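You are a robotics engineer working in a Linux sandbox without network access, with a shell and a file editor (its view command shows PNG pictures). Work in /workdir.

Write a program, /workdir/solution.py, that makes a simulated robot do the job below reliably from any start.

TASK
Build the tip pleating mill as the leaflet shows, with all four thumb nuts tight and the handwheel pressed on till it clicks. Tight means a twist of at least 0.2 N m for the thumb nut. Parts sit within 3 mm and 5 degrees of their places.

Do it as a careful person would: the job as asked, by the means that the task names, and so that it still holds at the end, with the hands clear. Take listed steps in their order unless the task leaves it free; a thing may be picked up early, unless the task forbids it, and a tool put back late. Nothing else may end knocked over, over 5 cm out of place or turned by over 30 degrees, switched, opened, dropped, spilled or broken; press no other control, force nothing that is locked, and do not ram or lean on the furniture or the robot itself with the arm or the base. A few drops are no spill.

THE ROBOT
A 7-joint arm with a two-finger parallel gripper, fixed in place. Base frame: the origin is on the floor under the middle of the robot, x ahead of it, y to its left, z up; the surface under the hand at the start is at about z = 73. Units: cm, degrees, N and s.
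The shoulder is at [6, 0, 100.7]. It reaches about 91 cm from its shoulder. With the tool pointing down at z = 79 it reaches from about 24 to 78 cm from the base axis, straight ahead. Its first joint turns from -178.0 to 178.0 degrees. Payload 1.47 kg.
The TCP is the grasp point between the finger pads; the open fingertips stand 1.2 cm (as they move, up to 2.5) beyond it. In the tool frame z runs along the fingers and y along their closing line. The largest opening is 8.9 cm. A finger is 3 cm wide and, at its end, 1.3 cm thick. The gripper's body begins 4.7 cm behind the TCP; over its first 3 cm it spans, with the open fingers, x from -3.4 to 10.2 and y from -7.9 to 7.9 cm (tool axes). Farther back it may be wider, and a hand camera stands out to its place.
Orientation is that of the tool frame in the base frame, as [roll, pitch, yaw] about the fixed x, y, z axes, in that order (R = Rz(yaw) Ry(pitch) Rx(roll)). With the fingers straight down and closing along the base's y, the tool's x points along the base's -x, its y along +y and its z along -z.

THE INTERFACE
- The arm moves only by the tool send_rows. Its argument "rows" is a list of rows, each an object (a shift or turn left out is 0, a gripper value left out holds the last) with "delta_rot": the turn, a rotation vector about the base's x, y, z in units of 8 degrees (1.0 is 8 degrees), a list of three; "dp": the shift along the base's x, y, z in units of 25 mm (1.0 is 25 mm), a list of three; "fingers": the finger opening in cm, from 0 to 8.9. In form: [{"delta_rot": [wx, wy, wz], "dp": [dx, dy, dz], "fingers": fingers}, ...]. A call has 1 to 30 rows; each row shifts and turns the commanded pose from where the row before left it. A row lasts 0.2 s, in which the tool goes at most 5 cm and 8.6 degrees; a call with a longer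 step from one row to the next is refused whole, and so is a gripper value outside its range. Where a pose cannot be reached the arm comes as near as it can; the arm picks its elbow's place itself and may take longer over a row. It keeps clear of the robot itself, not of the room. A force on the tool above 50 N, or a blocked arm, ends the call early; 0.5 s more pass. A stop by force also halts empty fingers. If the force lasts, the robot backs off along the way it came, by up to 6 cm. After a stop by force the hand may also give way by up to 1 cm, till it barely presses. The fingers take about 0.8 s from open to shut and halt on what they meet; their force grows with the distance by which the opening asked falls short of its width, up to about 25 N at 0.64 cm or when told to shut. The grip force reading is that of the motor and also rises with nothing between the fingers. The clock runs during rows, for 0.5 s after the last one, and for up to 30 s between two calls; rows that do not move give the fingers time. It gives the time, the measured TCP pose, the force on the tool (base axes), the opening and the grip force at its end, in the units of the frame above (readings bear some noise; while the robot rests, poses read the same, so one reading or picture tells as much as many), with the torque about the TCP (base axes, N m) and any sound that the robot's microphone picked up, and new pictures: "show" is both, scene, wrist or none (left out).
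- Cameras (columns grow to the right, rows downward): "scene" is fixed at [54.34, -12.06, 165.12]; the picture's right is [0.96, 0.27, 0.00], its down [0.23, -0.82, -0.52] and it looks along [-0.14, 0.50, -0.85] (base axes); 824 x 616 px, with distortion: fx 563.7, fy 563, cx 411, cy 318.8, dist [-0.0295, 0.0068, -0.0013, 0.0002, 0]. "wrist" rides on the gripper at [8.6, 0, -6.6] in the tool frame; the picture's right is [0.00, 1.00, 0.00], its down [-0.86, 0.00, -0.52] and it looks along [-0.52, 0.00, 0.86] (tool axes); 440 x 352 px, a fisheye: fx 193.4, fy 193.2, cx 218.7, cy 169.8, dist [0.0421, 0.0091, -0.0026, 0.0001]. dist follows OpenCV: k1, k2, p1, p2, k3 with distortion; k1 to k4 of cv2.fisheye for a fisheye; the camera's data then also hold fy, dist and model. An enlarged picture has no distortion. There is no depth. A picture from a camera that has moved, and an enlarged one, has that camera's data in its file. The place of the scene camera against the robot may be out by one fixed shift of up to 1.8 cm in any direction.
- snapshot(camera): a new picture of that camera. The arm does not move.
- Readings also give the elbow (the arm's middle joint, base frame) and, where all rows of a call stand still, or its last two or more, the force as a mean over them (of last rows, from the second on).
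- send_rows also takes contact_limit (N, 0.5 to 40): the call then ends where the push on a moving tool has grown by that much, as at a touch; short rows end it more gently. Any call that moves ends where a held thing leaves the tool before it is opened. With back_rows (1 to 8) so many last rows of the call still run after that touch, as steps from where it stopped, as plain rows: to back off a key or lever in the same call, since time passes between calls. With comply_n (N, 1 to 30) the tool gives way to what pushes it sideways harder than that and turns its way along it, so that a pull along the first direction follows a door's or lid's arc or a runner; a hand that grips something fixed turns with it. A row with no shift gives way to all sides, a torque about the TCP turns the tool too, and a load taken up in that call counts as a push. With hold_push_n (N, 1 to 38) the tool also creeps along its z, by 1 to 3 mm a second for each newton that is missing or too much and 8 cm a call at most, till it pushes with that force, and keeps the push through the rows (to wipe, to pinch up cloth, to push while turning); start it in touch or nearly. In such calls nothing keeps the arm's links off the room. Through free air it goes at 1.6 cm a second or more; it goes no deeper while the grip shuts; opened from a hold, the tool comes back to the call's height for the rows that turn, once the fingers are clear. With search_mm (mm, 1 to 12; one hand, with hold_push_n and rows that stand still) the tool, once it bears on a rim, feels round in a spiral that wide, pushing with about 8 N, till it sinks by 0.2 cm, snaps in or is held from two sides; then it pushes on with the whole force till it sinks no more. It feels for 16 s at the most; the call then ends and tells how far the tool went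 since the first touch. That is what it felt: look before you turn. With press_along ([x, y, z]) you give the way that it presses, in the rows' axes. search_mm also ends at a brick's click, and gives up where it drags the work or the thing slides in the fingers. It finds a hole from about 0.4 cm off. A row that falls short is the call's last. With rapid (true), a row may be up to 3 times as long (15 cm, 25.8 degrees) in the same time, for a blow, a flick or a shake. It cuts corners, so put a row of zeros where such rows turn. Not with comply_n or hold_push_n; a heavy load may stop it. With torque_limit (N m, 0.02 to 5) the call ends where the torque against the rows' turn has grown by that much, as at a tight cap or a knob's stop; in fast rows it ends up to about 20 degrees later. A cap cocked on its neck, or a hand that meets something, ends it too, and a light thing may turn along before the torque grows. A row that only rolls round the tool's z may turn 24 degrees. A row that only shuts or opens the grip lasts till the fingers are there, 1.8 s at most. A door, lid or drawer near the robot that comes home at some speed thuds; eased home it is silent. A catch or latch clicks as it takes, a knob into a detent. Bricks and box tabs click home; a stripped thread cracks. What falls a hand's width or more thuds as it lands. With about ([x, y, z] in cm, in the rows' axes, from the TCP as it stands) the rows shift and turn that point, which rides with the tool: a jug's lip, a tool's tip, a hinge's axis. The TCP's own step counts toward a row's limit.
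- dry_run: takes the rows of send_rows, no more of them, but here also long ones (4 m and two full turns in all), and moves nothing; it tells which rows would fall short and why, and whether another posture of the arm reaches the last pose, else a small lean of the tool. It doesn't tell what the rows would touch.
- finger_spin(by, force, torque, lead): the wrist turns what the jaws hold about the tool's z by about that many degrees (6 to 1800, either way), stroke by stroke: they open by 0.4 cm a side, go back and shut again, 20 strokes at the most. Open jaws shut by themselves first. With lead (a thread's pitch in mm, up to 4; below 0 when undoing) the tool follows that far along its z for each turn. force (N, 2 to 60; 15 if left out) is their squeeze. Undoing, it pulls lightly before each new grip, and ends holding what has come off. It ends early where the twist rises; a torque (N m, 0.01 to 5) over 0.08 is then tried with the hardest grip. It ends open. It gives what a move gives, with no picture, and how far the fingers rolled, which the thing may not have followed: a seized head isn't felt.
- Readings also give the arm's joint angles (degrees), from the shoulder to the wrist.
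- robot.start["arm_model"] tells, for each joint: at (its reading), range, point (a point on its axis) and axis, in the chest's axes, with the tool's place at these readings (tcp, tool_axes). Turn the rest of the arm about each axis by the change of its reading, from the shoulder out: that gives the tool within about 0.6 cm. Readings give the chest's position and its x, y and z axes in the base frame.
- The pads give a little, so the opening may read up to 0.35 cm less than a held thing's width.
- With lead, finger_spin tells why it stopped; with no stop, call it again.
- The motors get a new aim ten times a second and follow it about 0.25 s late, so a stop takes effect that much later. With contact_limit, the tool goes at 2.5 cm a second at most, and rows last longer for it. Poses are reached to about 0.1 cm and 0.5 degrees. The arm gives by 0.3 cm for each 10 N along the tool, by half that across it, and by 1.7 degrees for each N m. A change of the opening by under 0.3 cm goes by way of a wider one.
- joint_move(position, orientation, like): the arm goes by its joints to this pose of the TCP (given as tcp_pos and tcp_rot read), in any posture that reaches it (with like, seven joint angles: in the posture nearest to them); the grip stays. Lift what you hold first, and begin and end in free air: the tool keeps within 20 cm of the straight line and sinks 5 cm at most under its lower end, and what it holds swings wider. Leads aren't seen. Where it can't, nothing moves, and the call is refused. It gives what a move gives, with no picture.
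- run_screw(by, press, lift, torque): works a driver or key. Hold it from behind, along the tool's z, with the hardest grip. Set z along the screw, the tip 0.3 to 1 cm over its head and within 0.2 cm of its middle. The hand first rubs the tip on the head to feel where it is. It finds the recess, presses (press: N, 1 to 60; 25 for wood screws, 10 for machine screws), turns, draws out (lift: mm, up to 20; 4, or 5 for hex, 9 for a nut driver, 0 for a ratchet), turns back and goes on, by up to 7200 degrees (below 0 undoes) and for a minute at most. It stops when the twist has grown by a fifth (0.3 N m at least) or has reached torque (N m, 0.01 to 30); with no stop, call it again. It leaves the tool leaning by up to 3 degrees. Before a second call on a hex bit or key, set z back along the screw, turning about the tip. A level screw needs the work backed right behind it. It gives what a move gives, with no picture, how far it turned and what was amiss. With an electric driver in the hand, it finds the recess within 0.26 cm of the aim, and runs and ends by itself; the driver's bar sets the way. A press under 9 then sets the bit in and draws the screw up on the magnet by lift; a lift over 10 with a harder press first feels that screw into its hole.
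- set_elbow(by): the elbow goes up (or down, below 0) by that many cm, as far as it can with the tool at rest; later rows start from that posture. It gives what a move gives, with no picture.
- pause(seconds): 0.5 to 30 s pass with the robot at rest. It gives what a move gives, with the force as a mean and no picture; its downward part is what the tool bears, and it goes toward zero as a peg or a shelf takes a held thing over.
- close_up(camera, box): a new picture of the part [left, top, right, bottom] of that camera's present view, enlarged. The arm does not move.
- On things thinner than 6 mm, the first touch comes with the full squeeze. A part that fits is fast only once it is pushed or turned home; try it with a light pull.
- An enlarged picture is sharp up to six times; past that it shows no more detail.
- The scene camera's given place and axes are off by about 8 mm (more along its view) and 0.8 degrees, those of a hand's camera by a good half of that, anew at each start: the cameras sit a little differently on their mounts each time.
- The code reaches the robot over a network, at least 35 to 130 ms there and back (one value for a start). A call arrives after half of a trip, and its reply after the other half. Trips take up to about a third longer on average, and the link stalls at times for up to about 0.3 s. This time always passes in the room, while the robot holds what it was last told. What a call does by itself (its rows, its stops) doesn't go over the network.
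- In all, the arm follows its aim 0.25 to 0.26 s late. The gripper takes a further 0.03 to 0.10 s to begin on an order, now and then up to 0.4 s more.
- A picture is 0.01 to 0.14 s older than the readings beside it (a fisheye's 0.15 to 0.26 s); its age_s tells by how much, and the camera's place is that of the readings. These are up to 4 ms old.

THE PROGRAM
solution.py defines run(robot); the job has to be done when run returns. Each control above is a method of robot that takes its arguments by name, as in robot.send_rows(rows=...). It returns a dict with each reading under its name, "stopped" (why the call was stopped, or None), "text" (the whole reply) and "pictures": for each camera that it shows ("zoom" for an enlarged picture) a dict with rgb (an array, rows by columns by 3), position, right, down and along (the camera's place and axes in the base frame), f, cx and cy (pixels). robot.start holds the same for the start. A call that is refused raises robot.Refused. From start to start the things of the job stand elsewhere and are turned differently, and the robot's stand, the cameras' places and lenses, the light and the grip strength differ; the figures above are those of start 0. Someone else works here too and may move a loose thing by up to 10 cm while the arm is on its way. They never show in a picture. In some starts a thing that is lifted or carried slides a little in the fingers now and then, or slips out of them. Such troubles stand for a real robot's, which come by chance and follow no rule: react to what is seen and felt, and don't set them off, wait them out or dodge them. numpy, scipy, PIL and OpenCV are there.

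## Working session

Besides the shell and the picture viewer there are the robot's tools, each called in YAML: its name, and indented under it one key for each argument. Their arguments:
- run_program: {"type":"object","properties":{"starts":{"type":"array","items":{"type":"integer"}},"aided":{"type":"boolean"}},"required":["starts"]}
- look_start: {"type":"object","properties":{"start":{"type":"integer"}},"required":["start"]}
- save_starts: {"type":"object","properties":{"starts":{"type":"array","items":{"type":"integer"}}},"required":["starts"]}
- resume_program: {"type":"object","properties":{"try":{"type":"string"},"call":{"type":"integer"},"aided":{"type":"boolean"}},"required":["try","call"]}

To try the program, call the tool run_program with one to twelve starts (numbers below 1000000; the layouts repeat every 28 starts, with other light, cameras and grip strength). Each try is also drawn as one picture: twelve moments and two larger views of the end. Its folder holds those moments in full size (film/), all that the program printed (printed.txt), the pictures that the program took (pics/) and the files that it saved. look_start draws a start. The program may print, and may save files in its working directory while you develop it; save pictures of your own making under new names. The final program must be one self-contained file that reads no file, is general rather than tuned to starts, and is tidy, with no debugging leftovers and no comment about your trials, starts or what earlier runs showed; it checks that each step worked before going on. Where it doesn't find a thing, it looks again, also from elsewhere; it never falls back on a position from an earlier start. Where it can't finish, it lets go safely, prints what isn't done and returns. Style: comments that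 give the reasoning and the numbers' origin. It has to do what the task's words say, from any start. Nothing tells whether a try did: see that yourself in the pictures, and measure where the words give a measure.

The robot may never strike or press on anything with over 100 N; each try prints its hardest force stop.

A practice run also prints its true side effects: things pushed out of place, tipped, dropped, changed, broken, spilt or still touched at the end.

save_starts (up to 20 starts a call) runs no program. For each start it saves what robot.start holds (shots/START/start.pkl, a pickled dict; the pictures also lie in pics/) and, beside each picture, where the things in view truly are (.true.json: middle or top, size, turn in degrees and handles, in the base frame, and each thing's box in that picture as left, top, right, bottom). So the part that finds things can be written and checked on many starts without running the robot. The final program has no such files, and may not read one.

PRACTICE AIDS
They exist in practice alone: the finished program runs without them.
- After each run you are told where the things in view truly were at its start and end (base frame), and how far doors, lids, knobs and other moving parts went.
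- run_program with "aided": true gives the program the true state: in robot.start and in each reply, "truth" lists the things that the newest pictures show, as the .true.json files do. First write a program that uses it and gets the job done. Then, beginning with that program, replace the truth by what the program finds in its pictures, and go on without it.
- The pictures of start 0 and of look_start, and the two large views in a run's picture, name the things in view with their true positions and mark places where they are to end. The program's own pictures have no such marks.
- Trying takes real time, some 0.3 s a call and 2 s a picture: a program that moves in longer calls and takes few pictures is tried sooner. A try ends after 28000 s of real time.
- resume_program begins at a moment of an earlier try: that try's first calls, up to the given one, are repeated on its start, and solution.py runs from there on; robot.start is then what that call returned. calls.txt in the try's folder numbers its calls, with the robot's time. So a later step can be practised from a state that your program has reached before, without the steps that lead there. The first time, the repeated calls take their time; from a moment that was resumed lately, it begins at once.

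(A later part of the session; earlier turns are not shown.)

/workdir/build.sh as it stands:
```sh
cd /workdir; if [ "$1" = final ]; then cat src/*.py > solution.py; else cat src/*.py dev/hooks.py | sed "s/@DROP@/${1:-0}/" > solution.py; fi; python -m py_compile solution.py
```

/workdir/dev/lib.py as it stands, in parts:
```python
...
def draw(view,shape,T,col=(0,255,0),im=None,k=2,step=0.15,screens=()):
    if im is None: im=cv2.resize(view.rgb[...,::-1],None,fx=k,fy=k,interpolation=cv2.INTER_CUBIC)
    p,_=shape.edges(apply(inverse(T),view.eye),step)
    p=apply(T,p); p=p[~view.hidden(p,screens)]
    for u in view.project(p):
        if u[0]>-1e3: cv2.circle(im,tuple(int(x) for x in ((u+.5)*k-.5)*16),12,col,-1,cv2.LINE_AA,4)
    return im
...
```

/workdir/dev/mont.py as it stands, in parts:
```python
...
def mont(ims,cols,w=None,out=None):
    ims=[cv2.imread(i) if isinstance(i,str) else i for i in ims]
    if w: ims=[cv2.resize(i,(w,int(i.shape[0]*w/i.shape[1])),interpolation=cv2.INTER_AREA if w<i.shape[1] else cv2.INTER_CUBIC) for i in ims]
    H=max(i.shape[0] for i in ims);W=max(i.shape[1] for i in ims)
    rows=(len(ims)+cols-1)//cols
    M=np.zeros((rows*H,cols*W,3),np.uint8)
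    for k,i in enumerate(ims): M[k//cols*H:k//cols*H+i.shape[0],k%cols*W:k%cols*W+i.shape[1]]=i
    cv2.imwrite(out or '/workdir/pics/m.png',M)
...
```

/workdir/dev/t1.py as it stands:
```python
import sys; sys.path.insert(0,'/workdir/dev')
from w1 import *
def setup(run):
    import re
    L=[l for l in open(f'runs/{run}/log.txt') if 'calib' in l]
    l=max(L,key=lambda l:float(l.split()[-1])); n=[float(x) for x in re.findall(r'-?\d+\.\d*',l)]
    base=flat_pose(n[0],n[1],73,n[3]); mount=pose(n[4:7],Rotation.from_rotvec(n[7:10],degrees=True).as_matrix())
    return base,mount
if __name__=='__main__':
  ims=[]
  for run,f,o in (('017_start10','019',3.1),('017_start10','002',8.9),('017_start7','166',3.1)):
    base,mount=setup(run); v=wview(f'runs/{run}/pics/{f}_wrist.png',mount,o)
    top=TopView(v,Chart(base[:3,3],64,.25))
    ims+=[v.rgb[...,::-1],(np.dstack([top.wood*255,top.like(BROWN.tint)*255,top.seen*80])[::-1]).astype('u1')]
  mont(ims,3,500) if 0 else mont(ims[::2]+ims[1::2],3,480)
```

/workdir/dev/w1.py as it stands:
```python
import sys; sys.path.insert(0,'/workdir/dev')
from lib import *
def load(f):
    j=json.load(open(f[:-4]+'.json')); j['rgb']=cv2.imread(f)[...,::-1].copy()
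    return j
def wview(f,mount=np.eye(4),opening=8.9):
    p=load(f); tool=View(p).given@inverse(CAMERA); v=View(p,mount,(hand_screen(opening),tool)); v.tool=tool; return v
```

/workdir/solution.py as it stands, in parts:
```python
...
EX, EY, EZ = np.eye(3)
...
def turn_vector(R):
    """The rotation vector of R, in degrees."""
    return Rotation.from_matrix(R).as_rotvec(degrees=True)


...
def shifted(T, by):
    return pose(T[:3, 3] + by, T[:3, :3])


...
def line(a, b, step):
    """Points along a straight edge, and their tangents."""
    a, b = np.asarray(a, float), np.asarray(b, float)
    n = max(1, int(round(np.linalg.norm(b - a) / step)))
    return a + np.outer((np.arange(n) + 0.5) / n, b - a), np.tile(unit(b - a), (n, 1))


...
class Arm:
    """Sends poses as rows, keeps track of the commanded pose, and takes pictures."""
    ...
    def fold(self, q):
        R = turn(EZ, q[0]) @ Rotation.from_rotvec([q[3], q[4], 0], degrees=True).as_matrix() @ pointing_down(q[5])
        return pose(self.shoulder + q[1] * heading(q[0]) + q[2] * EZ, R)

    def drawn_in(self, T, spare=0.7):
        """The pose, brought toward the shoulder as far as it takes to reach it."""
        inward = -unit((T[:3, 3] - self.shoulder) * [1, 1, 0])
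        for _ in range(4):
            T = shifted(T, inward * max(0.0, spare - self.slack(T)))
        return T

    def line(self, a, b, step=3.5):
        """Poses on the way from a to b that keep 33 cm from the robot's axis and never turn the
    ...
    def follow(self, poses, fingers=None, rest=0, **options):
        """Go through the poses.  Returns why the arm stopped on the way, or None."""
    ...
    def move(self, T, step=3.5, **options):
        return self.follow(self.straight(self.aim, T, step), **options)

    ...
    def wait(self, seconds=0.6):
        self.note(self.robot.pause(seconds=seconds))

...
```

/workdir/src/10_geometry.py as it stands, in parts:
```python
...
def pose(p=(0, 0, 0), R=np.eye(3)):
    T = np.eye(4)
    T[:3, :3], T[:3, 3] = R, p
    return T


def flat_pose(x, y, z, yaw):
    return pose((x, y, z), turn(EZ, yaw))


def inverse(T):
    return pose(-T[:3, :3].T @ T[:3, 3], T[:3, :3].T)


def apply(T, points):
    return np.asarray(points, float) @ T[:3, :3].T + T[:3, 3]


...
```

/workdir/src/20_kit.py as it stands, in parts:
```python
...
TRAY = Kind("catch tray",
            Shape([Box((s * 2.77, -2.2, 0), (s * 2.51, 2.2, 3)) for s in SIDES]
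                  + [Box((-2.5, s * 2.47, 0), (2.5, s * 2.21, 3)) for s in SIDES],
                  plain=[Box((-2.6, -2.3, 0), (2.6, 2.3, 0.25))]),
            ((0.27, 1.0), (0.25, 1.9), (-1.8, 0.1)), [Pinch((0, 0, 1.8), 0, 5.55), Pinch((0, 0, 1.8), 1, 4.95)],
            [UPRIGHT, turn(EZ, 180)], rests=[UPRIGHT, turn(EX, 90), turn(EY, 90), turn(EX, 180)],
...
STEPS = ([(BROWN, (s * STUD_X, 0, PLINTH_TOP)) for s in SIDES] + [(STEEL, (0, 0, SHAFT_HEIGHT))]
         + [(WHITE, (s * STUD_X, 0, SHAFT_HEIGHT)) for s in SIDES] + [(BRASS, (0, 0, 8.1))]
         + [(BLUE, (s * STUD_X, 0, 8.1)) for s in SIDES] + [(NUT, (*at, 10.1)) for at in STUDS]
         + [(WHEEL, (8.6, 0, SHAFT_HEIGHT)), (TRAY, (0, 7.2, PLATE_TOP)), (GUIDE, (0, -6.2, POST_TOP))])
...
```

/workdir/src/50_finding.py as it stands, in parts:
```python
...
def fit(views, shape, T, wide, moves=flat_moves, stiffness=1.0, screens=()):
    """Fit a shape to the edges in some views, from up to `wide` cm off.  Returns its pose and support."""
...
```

View /workdir/pics/m.png

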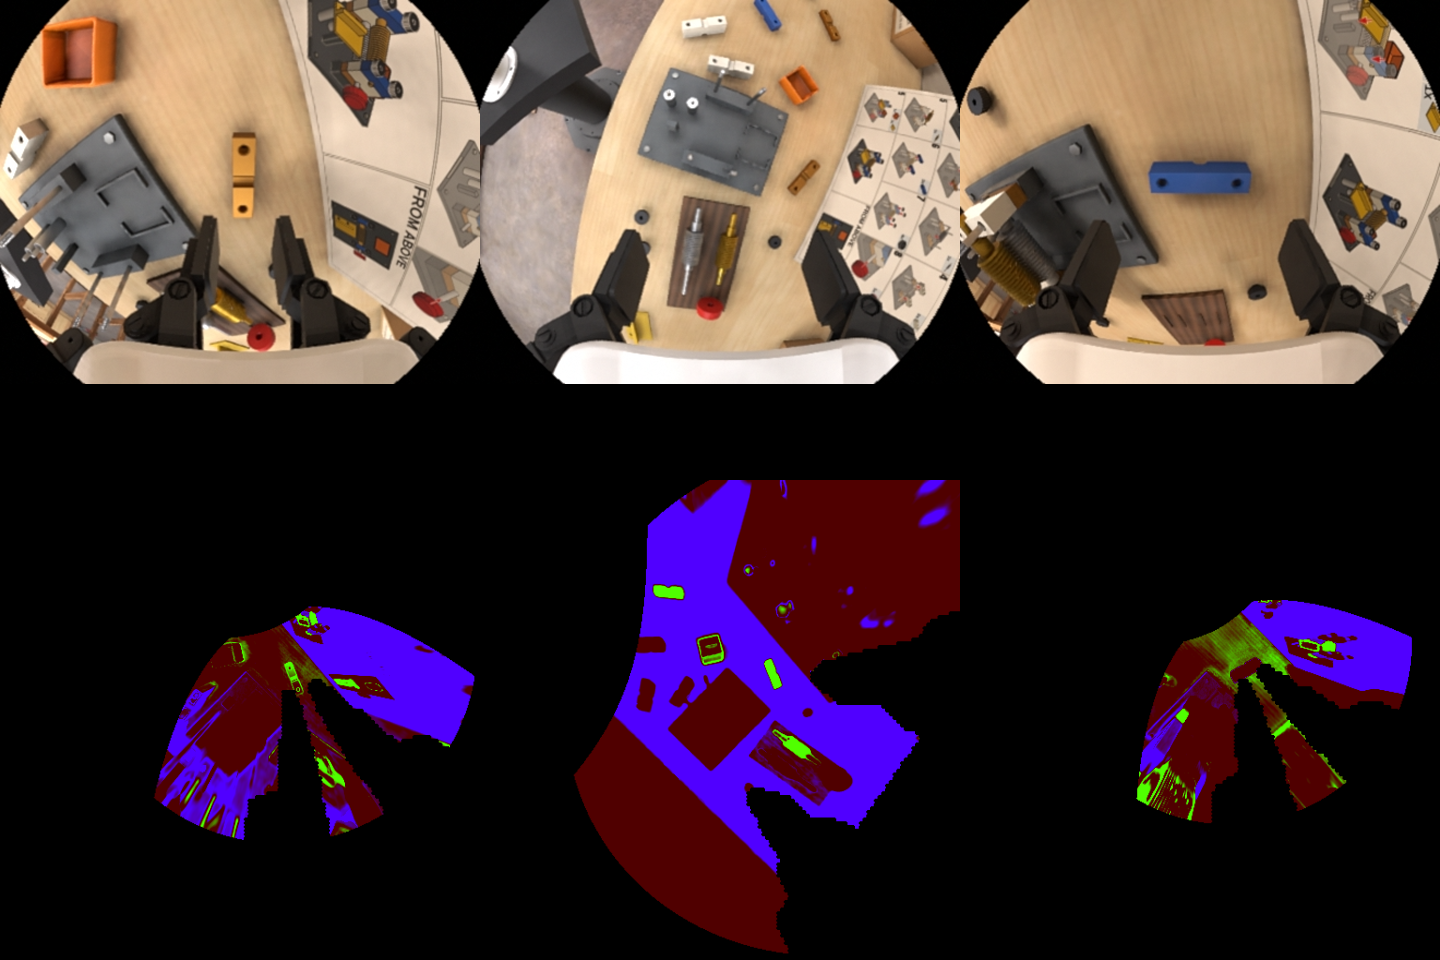

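```bash
cd /workdir && for s in 13 14 12 9; do echo == $s; cut -c1-175 runs/017_start$s/log.txt | grep -A60 -m1 "plan catch" | grep -v "force on the tool changed" | head -$([ $s = 13 ] && echo 24 || echo 10); done; ls runs/017_start6/pics | grep png | tail -3; ls runs/017_start13/pics | grep png | tail -52 | head -20 | tr '\n' ' '
```

```text
== 13
[258 1075s] plan catch tray [-29.3  -2.    0. ] direct w5.5 lean 0 spin 18 slack 6.8 cost 2.8 (1.1s)
[261 1083s] examine catch tray True sup 0.50 rest 0 tilt 0 moved [0.11 0.02 0.  ] true-est [ 0.02 -0.1   0.  ] tilt 0
[261 1083s] plan catch tray [-29.2  -1.9   0. ] direct w5.5 lean 0 spin 18 slack 6.8 cost 2.1 (0.6s)
[264 1089s] grip catch tray  sup 0.49/0.46 d [-0.    0.02  0.02] rot -0.0 true-est [-0.01 -0.1   0.  ] tilt 0
[265 1092s] take catch tray True o 5.57 J7 -7/-18 off [-0.03 -0.1   1.92]
[266 1092s]     send_rows ['heard: thud', 'stopped in row 16: the held thing left the tool; the commanded pose is now the measured one'] F [0.4, -0.6, -0.4] o 0.01
[266 1096s] !! SLIP catch tray [ 0.13  7.67 15.74] o 0.01
[268 1099s] !! survey wrist missing ['catch tray'] 0.8s
[269 1099s] !! survey scene missing ['catch tray'] 0.7s
[271 1104s] !! survey wrist +catch[1. 7.] missing - 2.3s
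[271 1104s] !! NO PLAN catch tray [0.72 7.06 4.2 ]
[274 1111s] examine catch tray True sup 0.46 rest 3 tilt 0 moved [0.04 0.08 0.12] true-est [-0.06 -0.05  0.28] tilt 8
[274 1111s] !! NO PLAN catch tray [0.69 7.14 4.32]
[277 1116s] examine catch tray True sup 0.47 rest 3 tilt 0 moved [-0.    0.    0.03] true-est [-0.06 -0.05  0.25] tilt 8
[277 1116s] !! NO PLAN catch tray [0.68 7.14 4.35]
[280 1120s] examine catch tray True sup 0.47 rest 3 tilt 0 moved [-0.11  0.07  0.28] true-est [ 0.05 -0.12 -0.03] tilt 8
[280 1120s] !! NO PLAN catch tray [0.56 7.11 4.63]
[280 1120s] !! NO PLAN catch tray [0.56 7.11 4.63]
[283 1127s] examine catch tray True sup 0.46 rest 3 tilt 0 moved [-0.    0.01 -0.  ] true-est [ 0.05 -0.13 -0.03] tilt 8
[283 1127s] !! NO PLAN catch tray [0.55 7.12 4.63]
[286 1132s] examine catch tray True sup 0.46 rest 3 tilt 0 moved [ 0.01  0.02 -0.05] true-est [ 0.05 -0.15  0.02] tilt 8
[286 1132s] !! NO PLAN catch tray [0.54 7.14 4.58]
[289 1136s] examine catch tray True sup 0.46 rest 3 tilt 0 moved [ 0.03 -0.01 -0.02] true-est [ 0.02 -0.13  0.04] tilt 8
[289 1136s] !! NO PLAN catch tray [0.57 7.15 4.56]
== 14
[250 1076s] plan catch tray [ -2.8 -14.1   0. ] aside[-19.  -5.   0.] w5.5 lean 15 spin 13 slack 42.6 cost 6.0 (1.9s)
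[253 1083s] examine catch tray True sup 0.54 rest 0 tilt 0 moved [-0.03 -0.1   0.  ] true-est [-0.02  0.07  0.  ] tilt 0
[253 1083s] plan catch tray [ -2.8 -14.2   0. ] aside[-19.  -5.   0.] w5.5 lean 15 spin 14 slack 42.6 cost 5.5 (1.2s)
[256 1090s] grip catch tray  sup 0.48/0.51 d [ 0.2   0.06 -0.13] rot 0.0 true-est [ 0.05 -0.    0.  ] tilt 0
[257 1092s] take catch tray True o 5.59 J7 -31/-15 off [-0.39 -0.12  2.1 ]
[259 1096s] hold catch tray  sup 0.44/0.46 d [-0.15  0.02  0.17] rot -0.0 true-est [ 0.05  0.04 -0.04] tilt 0
[263 1103s] plan catch tray [-19.1  -4.5   0. ] direct w5.5 lean 0 spin 2 slack 25.7 cost 2.1 (0.4s)
[266 1105s] examine catch tray True sup 0.47 rest 0 tilt 0 moved [-0.02 -0.09  0.  ] true-est [-0.01  0.14 -0.  ] tilt 0
[266 1105s] plan catch tray [-19.   -4.6   0. ] direct w5.5 lean 0 spin 3 slack 25.7 cost 2.0 (0.4s)
[269 1111s] !! grip catch tray SLID sup 0.46/0.48 d [ 0.47  0.05 -0.21] rot 0.0 true-est [-0.2  -0.28 -0.21] tilt 0
== 12
[232 1026s] plan catch tray [-37.3   4.3   0. ] direct w5.5 lean 0 spin 16 slack 17.4 cost 2.3 (1.0s)
[235 1033s] examine catch tray True sup 0.52 rest 0 tilt 0 moved [0.01 0.02 0.  ] true-est [ 0.01 -0.02  0.  ] tilt 0
[235 1033s] plan catch tray [-37.3   4.4   0. ] direct w5.5 lean 0 spin 16 slack 17.4 cost 2.1 (0.5s)
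[238 1039s] grip catch tray  sup 0.47/0.50 d [-0.04 -0.06  0.05] rot 0.0 true-est [ 0.05 -0.02  0.  ] tilt 0
[239 1041s] take catch tray True o 5.6 J7 -2/-17 off [-0.01  0.01  1.95]
[241 1045s] !! hold catch tray SLID sup 0.44/0.49 d [ 0.17  0.02 -0.35] rot 7.7 true-est [-0.17 -0.15 -0.33] tilt 0
[247 1059s]     send_rows ['the tool went since the first touch: [0.16, 0.41, 0.0]'] F [1.0, -4.9, 5.4] o 5.6
[247 1076s] !! felt catch tray ['uch: [0.16, 0.41, 0.0]'] 
[248 1077s] !! push catch tray False short 0.61 F [-0.2 -0.4  0.6]
[250 1082s] hold catch tray  sup 0.49/0.49 d [-0.01  0.01 -0.02] rot -0.0 true-est [-0.17 -0.11 -0.29] tilt 7
== 9
[243 1034s] plan catch tray [-13.2 -13.9   0. ] direct w5.5 lean 0 spin -29 slack 34.9 cost 2.4 (0.8s)
[246 1039s] examine catch tray True sup 0.47 rest 0 tilt 0 moved [-0.28 -0.18  0.  ] true-est [ 0.04 -0.09  0.  ] tilt 0
[246 1039s] plan catch tray [-13.3 -14.2   0. ] direct w5.5 lean 0 spin -28 slack 35.2 cost 2.0 (0.6s)
[249 1045s] grip catch tray  sup 0.48/0.52 d [ 0.03 -0.05 -0.05] rot 0.0 true-est [-0.06  0.02 -0.  ] tilt 0
[250 1047s] take catch tray True o 5.59 J7 29/27 off [ 0.03 -0.02  2.05]
[252 1051s] !! hold catch tray SLID sup 0.44/0.51 d [ 0.16 -0.01 -0.33] rot 7.8 true-est [-0.08 -0.12 -0.29] tilt 0
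[258 1064s]     send_rows ['the tool went since the first touch: [0.31, 0.15, -0.02]'] F [-1.6, 0.9, 6.2] o 5.59
[258 1081s] !! felt catch tray ['h: [0.31, 0.15, -0.02]'] 
[259 1082s] !! push catch tray False short 0.54 F [0.  0.5 0.7]
[261 1088s] hold catch tray  sup 0.53/0.51 d [-0.02 -0.    0.  ] rot -0.0 true-est [-0.1  -0.15 -0.25] tilt 6
170_zoom.png
172_wrist.png
173_zoom.png
340_wrist.png 341_zoom.png 343_wrist.png 344_zoom.png 346_wrist.png 347_zoom.png 350_wrist.png 351_zoom.png 353_wrist.png 354_zoom.png 356_wrist.png 357_zoom.png 359_wrist.png 360_zoom.png 362_wrist.png 363_zoom.png 365_wrist.png 366_zoom.png 368_wrist.png 369_zoom.png 
```

```bash
cd /workdir && ls runs/017_start9/pics | grep png | tail -16 | tr '\n' ' '; ls runs/017_start14/pics | grep png | tail -30 | tr '\n' ' '; grep -n close_up runs/017_start9/calls.txt | tail -12 | tr '\n' ' '
```

```text
272_wrist.png 273_zoom.png 276_zoom.png 279_zoom.png 286_zoom.png 288_wrist.png 289_zoom.png 293_zoom.png 296_zoom.png 305_zoom.png 318_zoom.png 320_wrist.png 321_zoom.png 324_zoom.png 327_zoom.png 332_zoom.png 300_zoom.png 304_zoom.png 310_wrist.png 311_zoom.png 314_zoom.png 317_zoom.png 327_zoom.png 336_zoom.png 346_zoom.png 348_zoom.png 354_wrist.png 355_zoom.png 358_zoom.png 361_zoom.png 371_zoom.png 380_zoom.png 390_zoom.png 392_zoom.png 398_wrist.png 399_zoom.png 402_zoom.png 405_zoom.png 416_zoom.png 428_zoom.png 440_zoom.png 442_wrist.png 443_zoom.png 446_zoom.png 450_zoom.png 455_zoom.png 233:233 1014.2 s close_up 236:236 1019.2 s close_up 243:243 1033.7 s close_up 246:246 1039.3 s close_up 249:249 1045.2 s close_up 252:252 1050.9 s close_up 261:261 1087.8 s close_up 273:273 1124.8 s close_up 276:276 1130.7 s close_up 279:279 1135.7 s close_up 282:282 1141.8 s close_up 287:287 1151.5 s close_up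 
```

```bash
cd /workdir && cat > dev/t2.py <<'E'
from t1 import *
base,mount=setup('017_start9'); ims=[]
for f in ('289','293','296','318'):
    v=wview(f'runs/017_start9/pics/{f}_zoom.png',mount,5.6 if f!='289' else 6.85)
    print(v.rgb.shape, apply(inverse(base),v.tool[:3,3]))
    if f=='289': T=fit([v],TRAY.shape,flat_pose(24.4,31.9,73,123),.3)[0]; T0=T
    elif f=='293': H=inverse(v.tool)@T0; T=T0
    elif f=='296': T=v.tool@H
    else: T=base@pose(STEPS[-2][1])
    ims+=[cv2.resize(v.rgb[...,::-1],None,fx=2,fy=2),draw(v,TRAY.shape,T,step=.2)]
mont(ims[::2]+ims[1::2],4,440)
E
cd dev; cd ..; PYTHONPATH=dev python dev/t2.py
```

```text
Traceback (most recent call last):
  File "/workdir/dev/t2.py", line 1, in <module>
    from t1 import *
  File "/workdir/dev/t1.py", line 2, in <module>
    from w1 import *
  File "/workdir/dev/w1.py", line 2, in <module>
    from lib import *
  File "/workdir/dev/lib.py", line 2, in <module>
    for f in sorted(glob.glob('/workdir/src/*.py')): exec(compile(open(f).read(),f,'exec'))
                                                     ~~~~^^^^^^^^^^^^^^^^^^^^^^^^^^^^^^^^^^
  File "/workdir/src/10_geometry.py", line 5, in <module>
    import cv2
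ModuleNotFoundError: No module named 'cv2'
```

View /workdir/pics/m.png

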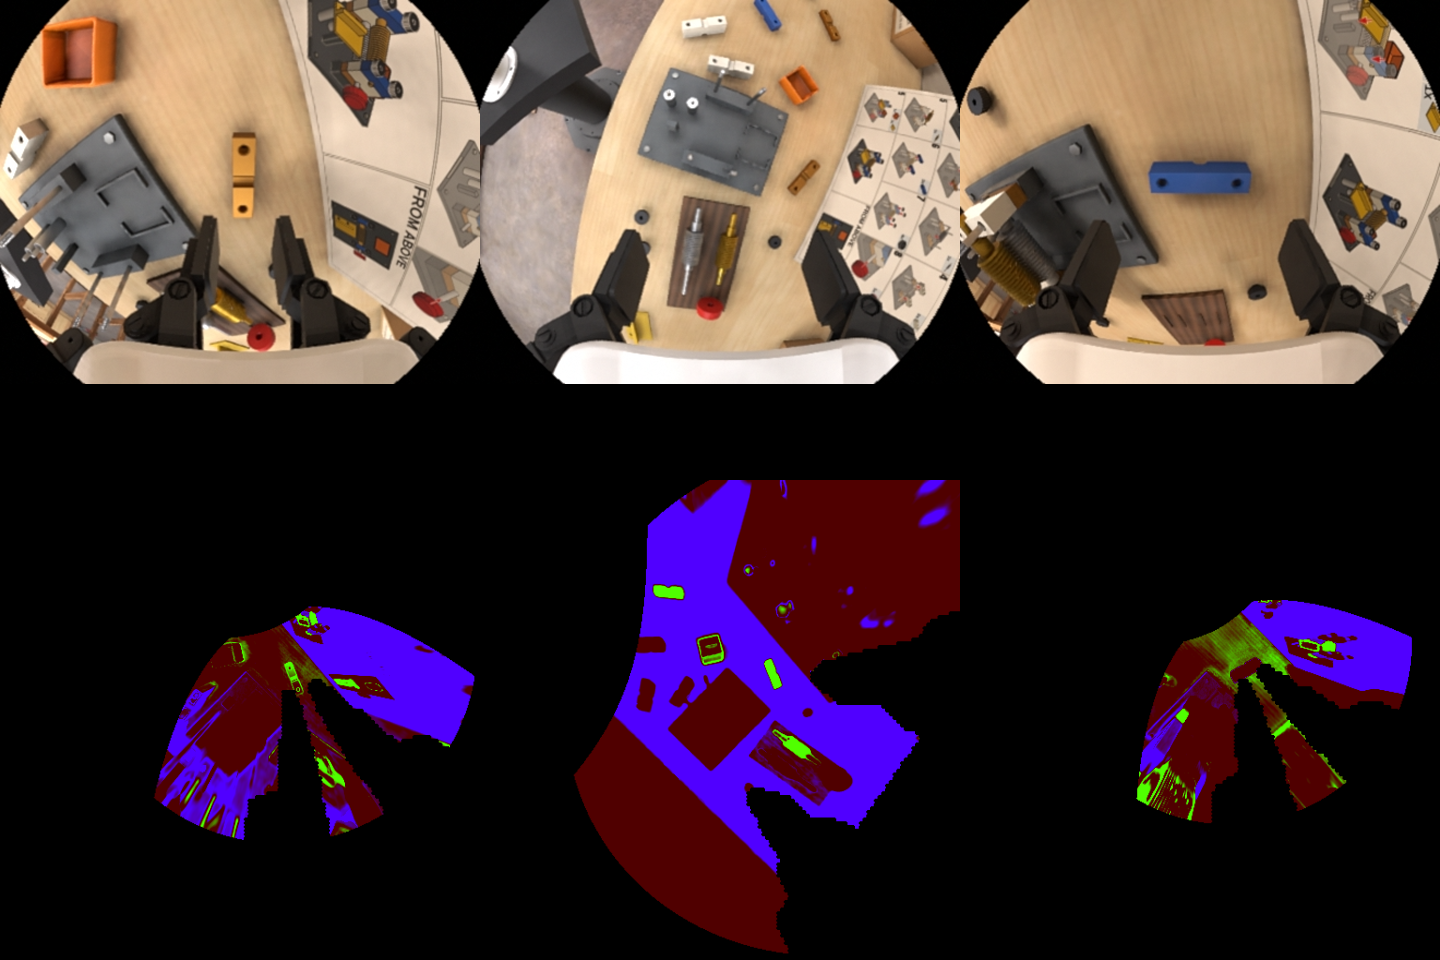

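```bash
cd /workdir && python dev/t2.py
```

```text
(440, 440, 3) [-13.131 -13.391  10.366]
(440, 440, 3) [-13.2   -13.737   3.403]
(440, 440, 3) [-0.197  7.654 15.791]
(440, 440, 3) [-0.974  8.483  9.852]
```

View /workdir/pics/m.png

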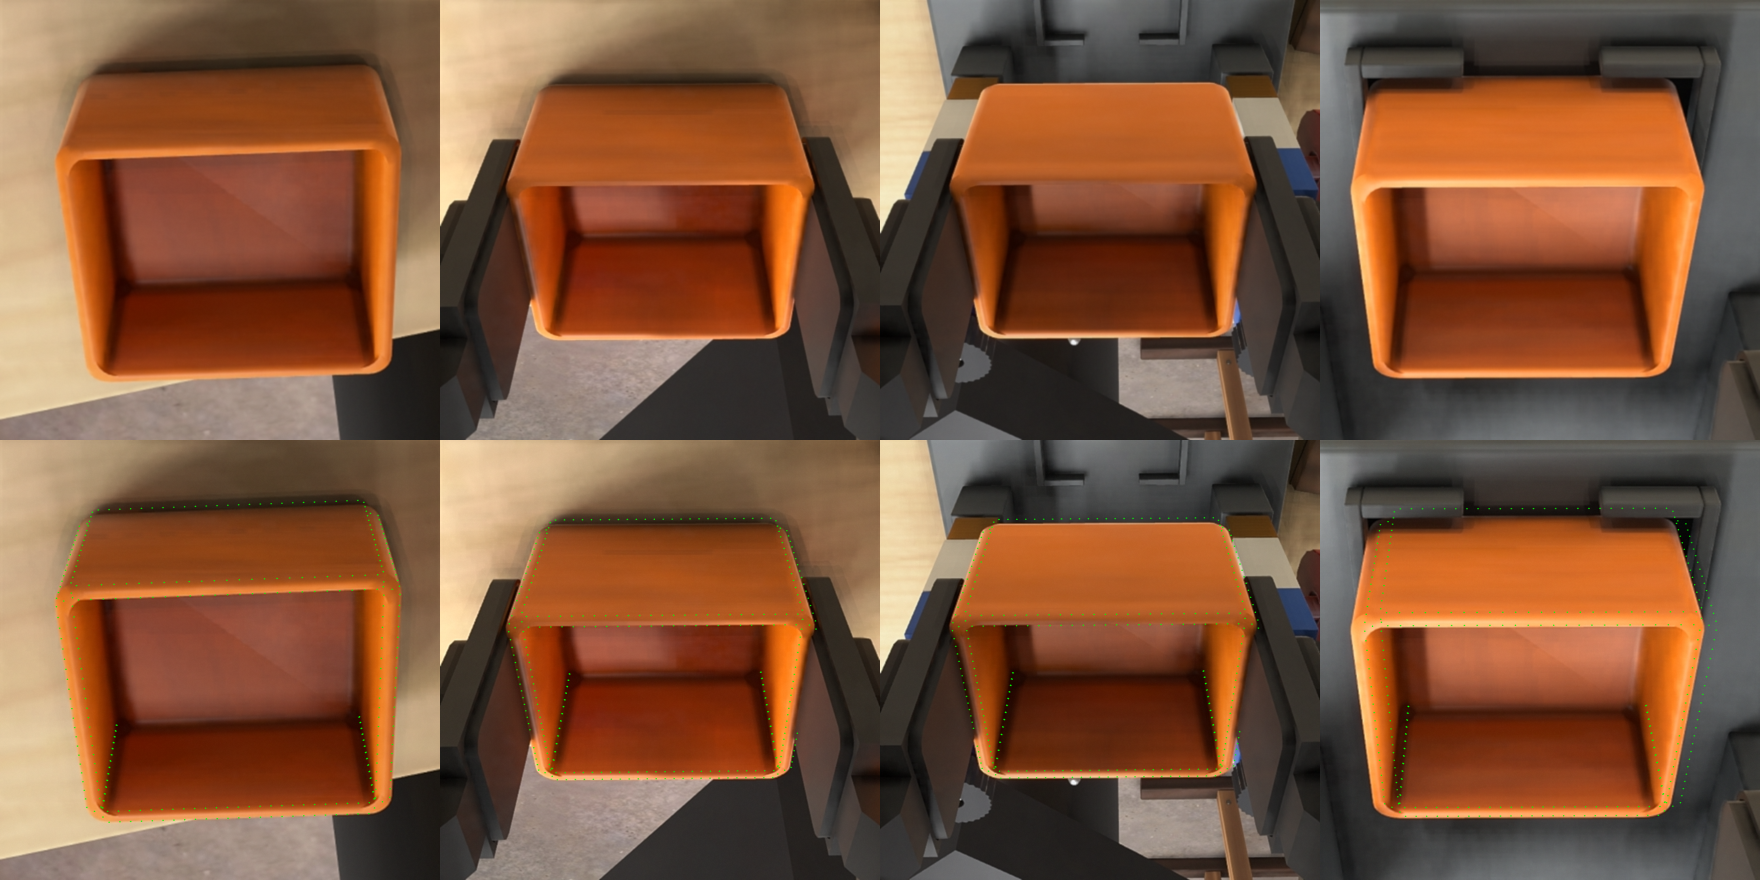

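```bash
cd /workdir && cut -c1-175 runs/017_start1/log.txt | grep -B5 -A6 "take thumb nut False"; cut -c1-175 runs/017_start4/log.txt | grep -B5 -A9 "take thumb nut False"; grep -h "thumb\|tray" shots/1/pics/000_scene.true.json | head -3; python -c "
import json
for t in json.load(open('/workdir/shots/1/pics/000_scene.true.json'))['things']: print(t['name'],t['size'],end='; ')"
```

```text
[187 633s]     finger_spin ['fingers rolled: 31.0', 'strokes: 2', 'stopped: the twist at the wrist rose to the torque asked for'] F [-0.1, 0.0, -0.3] o 3.9
[189 649s] confirm thumb nut True 1 sup 0.68 [0.01 0.03 0.06] true-est [ 0.05  0.06 -0.05] tilt 0
[189 649s] plan thumb nut [36.2 19.9  0. ] direct w2.6 lean 0 spin 44 slack 7.7 cost 0.8 (0.8s)
[193 655s] examine thumb nut True sup 0.69 rest 0 tilt 0 moved [ 0.05 -0.08  0.  ] true-est [ 0.01  0.05 -0.05] tilt 0
[193 655s] plan thumb nut [36.3 19.9  0. ] direct w2.6 lean 0 spin 47 slack 7.6 cost 0.8 (0.9s)
[196 662s] !! take thumb nut False o 3.95 J7 -50/-47 off [-0.09 -0.16  6.43]
[196 662s] plan thumb nut [36.3 19.9  0. ] direct w2.6 lean 0 spin 47 slack 7.6 cost 0.8 (0.6s)
[199 664s] examine thumb nut True sup 0.70 rest 0 tilt 0 moved [-0.02 -0.01  0.  ] true-est [ 0.03  0.06 -0.05] tilt 0
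[199 664s] plan thumb nut [36.3 19.9  0. ] direct w2.6 lean 0 spin 39 slack 7.6 cost 0.8 (1.0s)
[202 670s] grip thumb nut  sup 0.68/0.67 d [-0.    0.03  0.02] rot -0.0 true-est [ 0.11 -0.01  0.05] tilt 0
[203 672s] take thumb nut True o 2.54 J7 -43/-39 off [ 0.07 -0.14  2.05]
[205 677s] hold thumb nut  sup 0.69/0.72 d [-0. -0.  0.] rot 0.0 true-est [0.1  0.01 0.03] tilt 1
[164 446s]     finger_spin ['fingers rolled: 31.0', 'strokes: 2', 'stopped: the twist at the wrist rose to the torque asked for'] F [1.1, -0.6, 0.4] o 3.92
[166 462s] confirm thumb nut True 1 sup 0.71 [ 0.01 -0.02 -0.02] true-est [ 0.04 -0.1  -0.05] tilt 0
[166 462s] plan thumb nut [  4.  -13.9   0. ] direct w2.6 lean 0 spin 14 slack 32.0 cost 1.7 (0.7s)
[169 468s] examine thumb nut True sup 0.70 rest 0 tilt 0 moved [0.18 0.06 0.  ] true-est [ 0.03 -0.04 -0.05] tilt 0
[169 468s] plan thumb nut [  4.1 -13.8   0. ] direct w2.6 lean 0 spin 16 slack 31.8 cost 1.3 (0.8s)
[173 476s] !! take thumb nut False o 3.89 J7 -16/-16 off [0.14 0.01 6.43]
[173 476s] plan thumb nut [  4.1 -13.8   0. ] direct w2.6 lean 0 spin 16 slack 31.8 cost 1.3 (0.7s)
[175 478s] !! survey wrist thumb[  4. -14.]>[ -1. -16.] missing - 0.6s
[175 478s] !! examine thumb nut False
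[175 478s] plan thumb nut [ 13.7 -12.3   0. ] direct w2.6 lean 0 spin 33 slack 28.2 cost 0.8 (0.9s)
[178 482s] examine thumb nut True sup 0.69 rest 0 tilt 0 moved [-0.04  0.01  0.  ] true-est [ 0.01 -0.06 -0.05] tilt 0
[178 482s] plan thumb nut [ 13.7 -12.3   0. ] direct w2.6 lean 0 spin 34 slack 28.2 cost 0.8 (0.9s)
[181 488s] grip thumb nut  sup 0.70/0.71 d [-0.06 -0.01  0.04] rot -0.0 true-est [ 0.   -0.06  0.05] tilt 1
[182 490s] take thumb nut True o 2.49 J7 -33/-34 off [ 0.03 -0.01  2.08]
[184 493s] hold thumb nut  sup 0.69/0.71 d [-0.06  0.    0.06] rot -0.0 true-est [-0.03 -0.05 -0.05] tilt 1
{"time_s": 0.0, "things": [{"name": "brown bearing block", "centre": [58.1, 48.0, 73.7], "size": [1.8, 7.6, 1.5], "yaw": -137.0, "tilt": 0, "foot_top_z": [73.0, 74.5], "box": [332, 230, 373, 248]}, {"name": "brown bearing block", "centre": [50.4, 22.8, 73.7], "size": [1.8, 7.6, 1.5], "yaw": -104.0, "tilt": 0, "foot_top_z": [73.0, 74.5], "box": [345, 313, 395, 333]}, {"name": "white bearing block", "centre": [61.0, 33.4, 74.5], "size": [1.8, 7.6, 3.0], "yaw": 91.0, "tilt": 0, "foot_top_z": [73.0, 76.0], "box": [379, 255, 423, 285]}, {"name": "white bearing block", "centre": [44.7, 34.5, 74.5], "size": [1.8, 7.6, 3.0], "yaw": -95.0, "tilt": 0, "foot_top_z": [73.0, 76.0], "box": [285, 276, 334, 305]}, {"name": "blue bearing block", "centre": [61.8, 23.3, 74.0], "size": [1.8, 7.6, 2.0], "yaw": 158.0, "tilt": 0, "foot_top_z": [73.0, 75.0], "box": [425, 284, 440, 320]}, {"name": "blue bearing block", "centre": [30.3, 28.7, 74.0], "size": [1.8, 7.6, 2.0], "yaw": -30.0, "tilt": 0, "foot_top_z": [73.0, 75.0], "box": [222, 316, 247, 356]}, {"name": "steel roller", "centre": [50.8, -11.7, 75.3], "size": [2.9, 2.9, 16.9], "yaw": 4.0, "tilt": 90, "foot_top_z": [73.7, 76.8], "box": [448,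 418, 533, 514]}, {"name": "brass roller", "centre": [56.7, -9.8, 75.3], "size": [2.9, 2.9, 13.8], "yaw": 4.0, "tilt": 90, "foot_top_z": [73.7, 76.8], "box": [486, 403, 556, 476]}, {"name": "feed guide", "centre": [39.8, -16.9, 74.0], "size": [5.6, 8.4, 2.1], "yaw": 38.0, "tilt": 0, "foot_top_z": [73.0, 75.1], "box": [384, 507, 471, 572]}, {"name": "catch tray", "centre": [39.7, 19.9, 74.5], "size": [5.6, 5.0, 3.0], "yaw": 67.0, "tilt": 0, "foot_top_z": [73.0, 76.0], "box": [294, 329, 330, 368]}, {"name": "handwheel", "centre": [56.7, -22.2, 76.3], "size": [5.0, 5.0, 2.1], "yaw": -176.0, "tilt": 90, "foot_top_z": [73.7, 78.9], "box": [556, 478, 599, 522]}, {"name": "thumb nut", "centre": [35.1, -8.3, 73.7], "size": [2.6, 2.6, 1.5], "yaw": 92.0, "tilt": 0, "foot_top_z": [73.0, 74.5], "box": [350, 485, 372, 507]}, {"name": "thumb nut", "centre": [70.1, -29.6, 73.7], "size": [2.6, 2.6, 1.5], "yaw": -73.0, "tilt": 0, "foot_top_z": [73.0, 74.5], "box": [695, 507, 720, 530]}, {"name": "thumb nut", "centre": [63.9, -29.3, 73.7], "size": [2.6, 2.6, 1.5], "yaw": 31.0, "tilt": 0, "foot_top_z": [73.0, 74.5], "box": [652, 524, 678, 548]}, {"name": "thumb nut", "centre": [63.4, 2.2, 73.7], "size": [2.6, 2.6, 1.5], "yaw": 162.0, "tilt": 0, "foot_top_z": [73.0, 74.5], "box": [503, 367, 521, 383]}]}
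brown bearing block [1.8, 7.6, 1.5]; brown bearing block [1.8, 7.6, 1.5]; white bearing block [1.8, 7.6, 3.0]; white bearing block [1.8, 7.6, 3.0]; blue bearing block [1.8, 7.6, 2.0]; blue bearing block [1.8, 7.6, 2.0]; steel roller [2.9, 2.9, 16.9]; brass roller [2.9, 2.9, 13.8]; feed guide [5.6, 8.4, 2.1]; catch tray [5.6, 5.0, 3.0]; handwheel [5.0, 5.0, 2.1]; thumb nut [2.6, 2.6, 1.5]; thumb nut [2.6, 2.6, 1.5]; thumb nut [2.6, 2.6, 1.5]; thumb nut [2.6, 2.6, 1.5]; 
```

```bash
cd /workdir && cat > dev/t3.py <<'E'
from t1 import *
import re
for run in ('016_start2','016_start4','016_start6','016_start1'):
    base,mount=setup(run)
    calls=[l.split() for l in open(f'runs/{run}/calls.txt') if l[0].isdigit()]
    pics=sorted(glob.glob(f'runs/{run}/pics/*_wrist.png')); tools=[apply(inverse(base),wview(f).tool[:3,3]) for f in pics]
    for l in [l for l in open(f'runs/{run}/log.txt') if 'GO FAILED' in l][:5]:
        n=[float(x) for x in re.findall(r'-?\d+\.\d*',l)]; a,b=np.array(n[:3]),np.array(n[3:6])
        t=min(tools,key=lambda t:np.linalg.norm(t-a)); print(run,l[:10],'read-wanted',(a-b).round(2),'picture-wanted',(t-b).round(2))
E
python dev/t3.py; sed -n 188,197p runs/017_start1/calls.txt
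```

```text
016_start2 [109 204s] read-wanted [-0.12 -0.13 -0.32] picture-wanted [-0.14 -0.19 -0.3 ]
016_start2 [114 215s] read-wanted [-0.01  0.03  0.3 ] picture-wanted [-0.01  0.02  0.3 ]
016_start2 [121 228s] read-wanted [0.22 0.29 0.05] picture-wanted [0.24 0.26 0.03]
016_start2 [129 252s] read-wanted [ 0.25 -0.14  0.09] picture-wanted [ 0.2  -0.16  0.04]
016_start2 [131 256s] read-wanted [-0.39  0.31 -0.07] picture-wanted [-0.41  0.29 -0.1 ]
016_start1 [91 179s]  read-wanted [ 0.45 -0.11  0.1 ] picture-wanted [ 0.26 -0.06 -0.07]
016_start1 [146 278s] read-wanted [ 0.02 -0.24 -0.24] picture-wanted [0.   0.07 0.06]
016_start1 [167 308s] read-wanted [ 0.2  -0.31 -0.27] picture-wanted [ 0.22 -0.33 -0.28]
016_start1 [170 312s] read-wanted [-0.16  0.38  0.2 ] picture-wanted [-0.15  0.34  0.18]
016_start1 [177 324s] read-wanted [ 0.42 -0.05  0.1 ] picture-wanted [ 0.46 -0.08  0.08]
188 649.2 s send_rows
189 649.3 s close_up
190 653.5 s send_rows
191 654.7 s send_rows
192 654.8 s snapshot
193 655.2 s close_up
194 659.8 s send_rows
195 660.5 s send_rows
196 661.5 s send_rows
197 663.5 s send_rows
```

```bash
cd /workdir && cat src/10*.py src/20*.py src/30*.py src/40*.py > solution.py && cat >> solution.py <<'E'

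def run(robot):
    np.set_printoptions(precision=2, suppress=True, linewidth=200)
    arm = Arm(robot); rng = np.random.default_rng(1); f = open('log.txt', 'w')
    def track(w):
        arm.aim = arm.tool.copy() if arm.reply['stopped'] else w
    arm.track = track
    def err():
        return '%s %s' % (arm.tool[:3, 3] - arm.aim[:3, 3], turn_vector(arm.tool[:3, :3] @ arm.aim[:3, :3].T).round(1))
    for k in range(24):
        T = arm.drawn_in(arm.fold([rng.uniform(0, 80), rng.uniform(40, 62), rng.uniform(-6, 2), 0, 0, rng.uniform(-120, 120)]))
        arm.follow([arm.drawn_in(P, .3) for P in arm.line(arm.aim, T)], rest=2); a = err()
        odd = [l[:60] for l in arm.reply['text'].split('\n') if 'reach' in l or 'short' in l or 'stop' in l]
        arm.wait(1.0); b = err()
        arm.move(shifted(T, -1.5 * EZ), 0.3, rest=1); c = err()
        arm.move(shifted(T, -3 * EZ), 0.3, contact_limit=10); d = err()
        print(a, '|', b, '|', c, '|', d, odd, file=f, flush=True)
E
```

```text
(no output)
```

run_program:
  starts: [2]

```text
start 2: the program ran to its end; ended at 228 s after 99 calls; force stops 0; side effects: none; picture: runs/018_start2/film.png
truly, at the start (base frame, cm): brown bearing block middle [56.0, 10.2, 73.7], turned 109.0 degrees; brown bearing block middle [69.0, 11.0, 73.7], turned 107.0 degrees; white bearing block middle [72.9, -2.0, 74.5], turned -176.0 degrees; white bearing block middle [63.6, 28.6, 74.5], turned -104.0 degrees; blue bearing block middle [44.1, 18.4, 74.0], turned 40.0 degrees; blue bearing block middle [41.6, 29.6, 74.0], turned 98.0 degrees; steel roller middle [61.7, -21.6, 75.3], turned 1.0 degrees; brass roller middle [67.7, -20.0, 75.3], turned 0.0 degrees; feed guide middle [54.2, -47.3, 74.0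], turned 86.0 degrees; catch tray middle [54.8, 40.8, 74.5], turned 130.0 degrees; handwheel middle [67.0, -32.4, 76.3], turned -180.0 degrees; thumb nut middle [47.8, 8.9, 73.7], turned 116.0 degrees; thumb nut middle [81.9, -29.8, 73.7], turned -44.0 degrees; thumb nut middle [66.7, -7.0, 73.7], turned -26.0 degrees; thumb nut middle [42.1, -41.9, 73.7], turned 173.0 degrees
truly, at the end (base frame, cm): brown bearing block middle [56.0, 10.2, 73.7], turned 109.0 degrees; brown bearing block middle [69.0, 11.0, 73.7], turned 107.0 degrees; white bearing block middle [72.9, -2.0, 74.5], turned -176.0 degrees; white bearing block middle [63.6, 28.6, 74.5], turned -104.0 degrees; blue bearing block middle [44.1, 18.4, 74.0], turned 40.0 degrees; blue bearing block middle [41.6, 29.6, 74.0], turned 98.0 degrees; steel roller middle [61.7, -21.6, 75.3], turned 1.0 degrees; brass roller middle [67.7, -20.0, 75.3], turned 0.0 degrees; feed guide middle [54.2, -47.3, 74.0], turned 86.0 degrees; catch tray middle [54.8, 40.8, 74.5], turned 130.0 degrees; handwheel middle [67.0, -32.4, 76.3], turned -180.0 degrees; thumb nut middle [47.8, 8.9, 73.7], turned 116.0 degrees; thumb nut middle [81.9, -29.8, 73.7], turned -44.0 degrees; thumb nut middle [66.7, -7.0, 73.7], turned -26.0 degrees; thumb nut middle [42.1, -41.9, 73.7], turned 173.0 degrees
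```

```bash
cd /workdir && cat runs/018_start2/log.txt | tr -s ' ' | cut -c1-200; sh build.sh
```

```text
[ 0.17 -0.07 -0.1 ] [ 0.2 -0.1 -0.1] | [ 0.18 -0.07 -0.09] [ 0.2 -0.1 -0. ] | [ 0.09 -0.02 0.02] [ 0.2 -0.1 -0. ] | [0.06 0. 0.03] [ 0.2 -0.1 -0. ] []
[-0.02 -0.03 -0.08] [-0. 0.2 0. ] | [-0.02 -0.03 -0.08] [-0. 0.2 0.1] | [ 0.01 0.04 -0.13] [-0.1 0.2 0.1] | [ 0.07 0.06 -0.07] [-0. 0.2 0. ] []
[ 0.03 -0.18 -0.13] [-0.2 0. -0. ] | [ 0.04 -0.18 -0.14] [-0.2 0. -0.1] | [-0.01 -0.01 -0.06] [-0.2 0. -0.1] | [ 0.03 0.02 -0.06] [-0.2 0. -0.1] []
[-0.02 0. 0.11] [ 0.1 0.1 -0.1] | [-0.02 0.01 0.02] [ 0.1 0.1 -0. ] | [-0.01 0.02 -0.05] [ 0.1 0.1 -0. ] | [ 0.05 0.05 -0.2 ] [ 0.1 0.1 -0. ] []
[ 0.01 -0.03 -0.13] [ 0.1 -0.2 0.1] | [ 0.02 -0.02 -0.13] [ 0.1 -0.2 0.2] | [ 0.04 -0.01 -0.19] [ 0.1 -0.2 0.2] | [ 0. -0. -0.14] [ 0.1 -0.2 0.2] []
[-0.04 0.18 -0.3 ] [-0.2 0.1 0.2] | [-0.04 0.18 -0.3 ] [-0.2 0.1 0.2] | [ 0.1 0.15 -0.29] [-0.2 0.1 0.2] | [-0.03 0.15 -0.33] [-0.2 0.1 0.2] []
[ 0.15 0.21 -0.17] [-0.1 0.1 -0.1] | [ 0.15 0.2 -0.16] [-0. 0.1 -0.1] | [ 0.15 0.13 -0.2 ] [-0.1 0.1 -0.1] | [ 0.11 0.23 -0.24] [-0.1 0.1 -0.1] []
[ 0.03 0.05 -0.19] [0.1 0.2 0.2] | [ 0.02 0.06 -0.18] [0.1 0.2 0.2] | [ 0.08 0.18 -0.17] [0.1 0.2 0.2] | [ 0.04 0.15 -0.14] [0.1 0.2 0.2] []
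[ 0. 0.19 -0.25] [ 0. -0.1 0.1] | [ 0. 0.18 -0.25] [ 0. -0.1 -0. ] | [ 0. 0.19 -0.28] [ 0. -0.1 0.1] | [-0.07 0.17 -0.3 ] [ 0. -0.1 0.1] []
[-0.01 0.17 -0.28] [ 0.3 -0.1 0.1] | [-0.02 0.18 -0.29] [ 0.3 -0.1 0.1] | [ 0.06 0.26 -0.23] [ 0.2 -0. 0.1] | [-0. 0.27 -0.3 ] [ 0.3 -0.1 0.1] []
[-0.05 0.2 -0.13] [-0.2 -0.1 -0.2] | [-0.06 0.2 -0.14] [-0.1 -0.1 -0.2] | [-0.14 0.26 -0.24] [-0.2 -0.1 -0.2] | [-0.01 0.24 -0.25] [-0.1 -0.1 -0.2] []
[-0. 0.48 -0.13] [-0.1 -0.2 0.3] | [ 0.01 0.47 -0.13] [-0.1 -0.2 0.2] | [ 0.03 0.25 -0.1 ] [-0.1 -0.2 0.2] | [ 0.03 0.27 -0.13] [-0.2 -0.1 0.2] []
[ 0.09 0.43 -0.38] [0. 0.2 0.4] | [ 0.08 0.45 -0.37] [0. 0.2 0.4] | [ 0.07 0.39 -0.23] [0. 0.2 0.4] | [-0.03 0.38 -0.25] [0. 0.2 0.4] []
[-0.04 0.35 -0.18] [ 0. -0.2 0.1] | [-0.05 0.34 -0.18] [ 0. -0.2 0.1] | [ 0.01 0.38 -0.22] [ 0. -0.2 0.1] | [ 0.09 0.47 -0.18] [ 0. -0.2 0.1] []
[-0.04 0.35 -0.32] [-0.2 0.1 0. ] | [-0.02 0.33 -0.32] [-0.2 0.1 0. ] | [-0.1 0.34 -0.36] [-0.2 0.1 0. ] | [-0.09 0.36 -0.37] [-0.2 0.1 0. ] []
[-0.31 0.25 -0.35] [0.1 0.2 0.4] | [-0.31 0.27 -0.35] [0.1 0.2 0.4] | [-0.06 0.31 -0.32] [0.1 0.2 0.3] | [-0.13 0.26 -0.35] [0.1 0.2 0.3] []
[-0.1 0.24 -0.16] [-0.1 0.2 0. ] | [-0.12 0.24 -0.17] [-0.1 0.2 0. ] | [-0.09 0.34 -0.2 ] [-0.1 0.2 0. ] | [-0.06 0.33 -0.24] [-0.1 0.2 0. ] []
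[-0.04 0.29 -0.2 ] [-0. -0. 0.2] | [-0.04 0.28 -0.21] [-0. -0. 0.2] | [-0.08 0.35 -0.27] [-0. -0. 0.2] | [-0.1 0.37 -0.29] [0. 0. 0.3] []
[ 0.01 0.43 -0.44] [ 0.1 -0.1 0. ] | [ 0.01 0.44 -0.43] [ 0.1 -0.1 0. ] | [-0.01 0.34 -0.36] [ 0.1 -0.1 0. ] | [-0.09 0.37 -0.41] [ 0.1 -0.1 0. ] []
[ 0.06 0.36 -0.39] [-0.1 -0.1 -0. ] | [ 0.06 0.36 -0.39] [-0.1 -0.1 -0. ] | [ 0.01 0.4 -0.3 ] [-0.1 -0.1 -0. ] | [ 0.09 0.51 -0.41] [-0.1 -0.1 -0. ] []
[-0.02 0.41 -0.18] [-0.1 -0.2 0.4] | [-0.02 0.42 -0.18] [-0.1 -0.2 0.4] | [-0.09 0.3 -0.22] [-0.1 -0.2 0.4] | [-0.11 0.38 -0.28] [-0.2 -0.2 0.4] []
[-0.02 0.34 -0.22] [0.1 0.2 0.2] | [ 0.01 0.33 -0.22] [0.1 0.2 0.1] | [-0.01 0.35 -0.29] [0. 0.2 0.1] | [-0.07 0.41 -0.2 ] [0.1 0.2 0.1] []
[-0.08 0.35 -0.43] [0. 0.1 0.1] | [-0.08 0.35 -0.43] [0. 0.1 0.2] | [ 0.03 0.35 -0.41] [-0.1 0.1 0.1] | [ 0.03 0.4 -0.34] [-0.1 0.2 0.2] []
[-0. 0.38 -0.4 ] [-0.1 -0.2 0.3] | [ 0.01 0.37 -0.4 ] [-0.1 -0.2 0.3] | [ 0.03 0.28 -0.29] [-0.1 -0.2 0.3] | [-0.03 0.29 -0.31] [-0.1 -0.2 0.2] []
```

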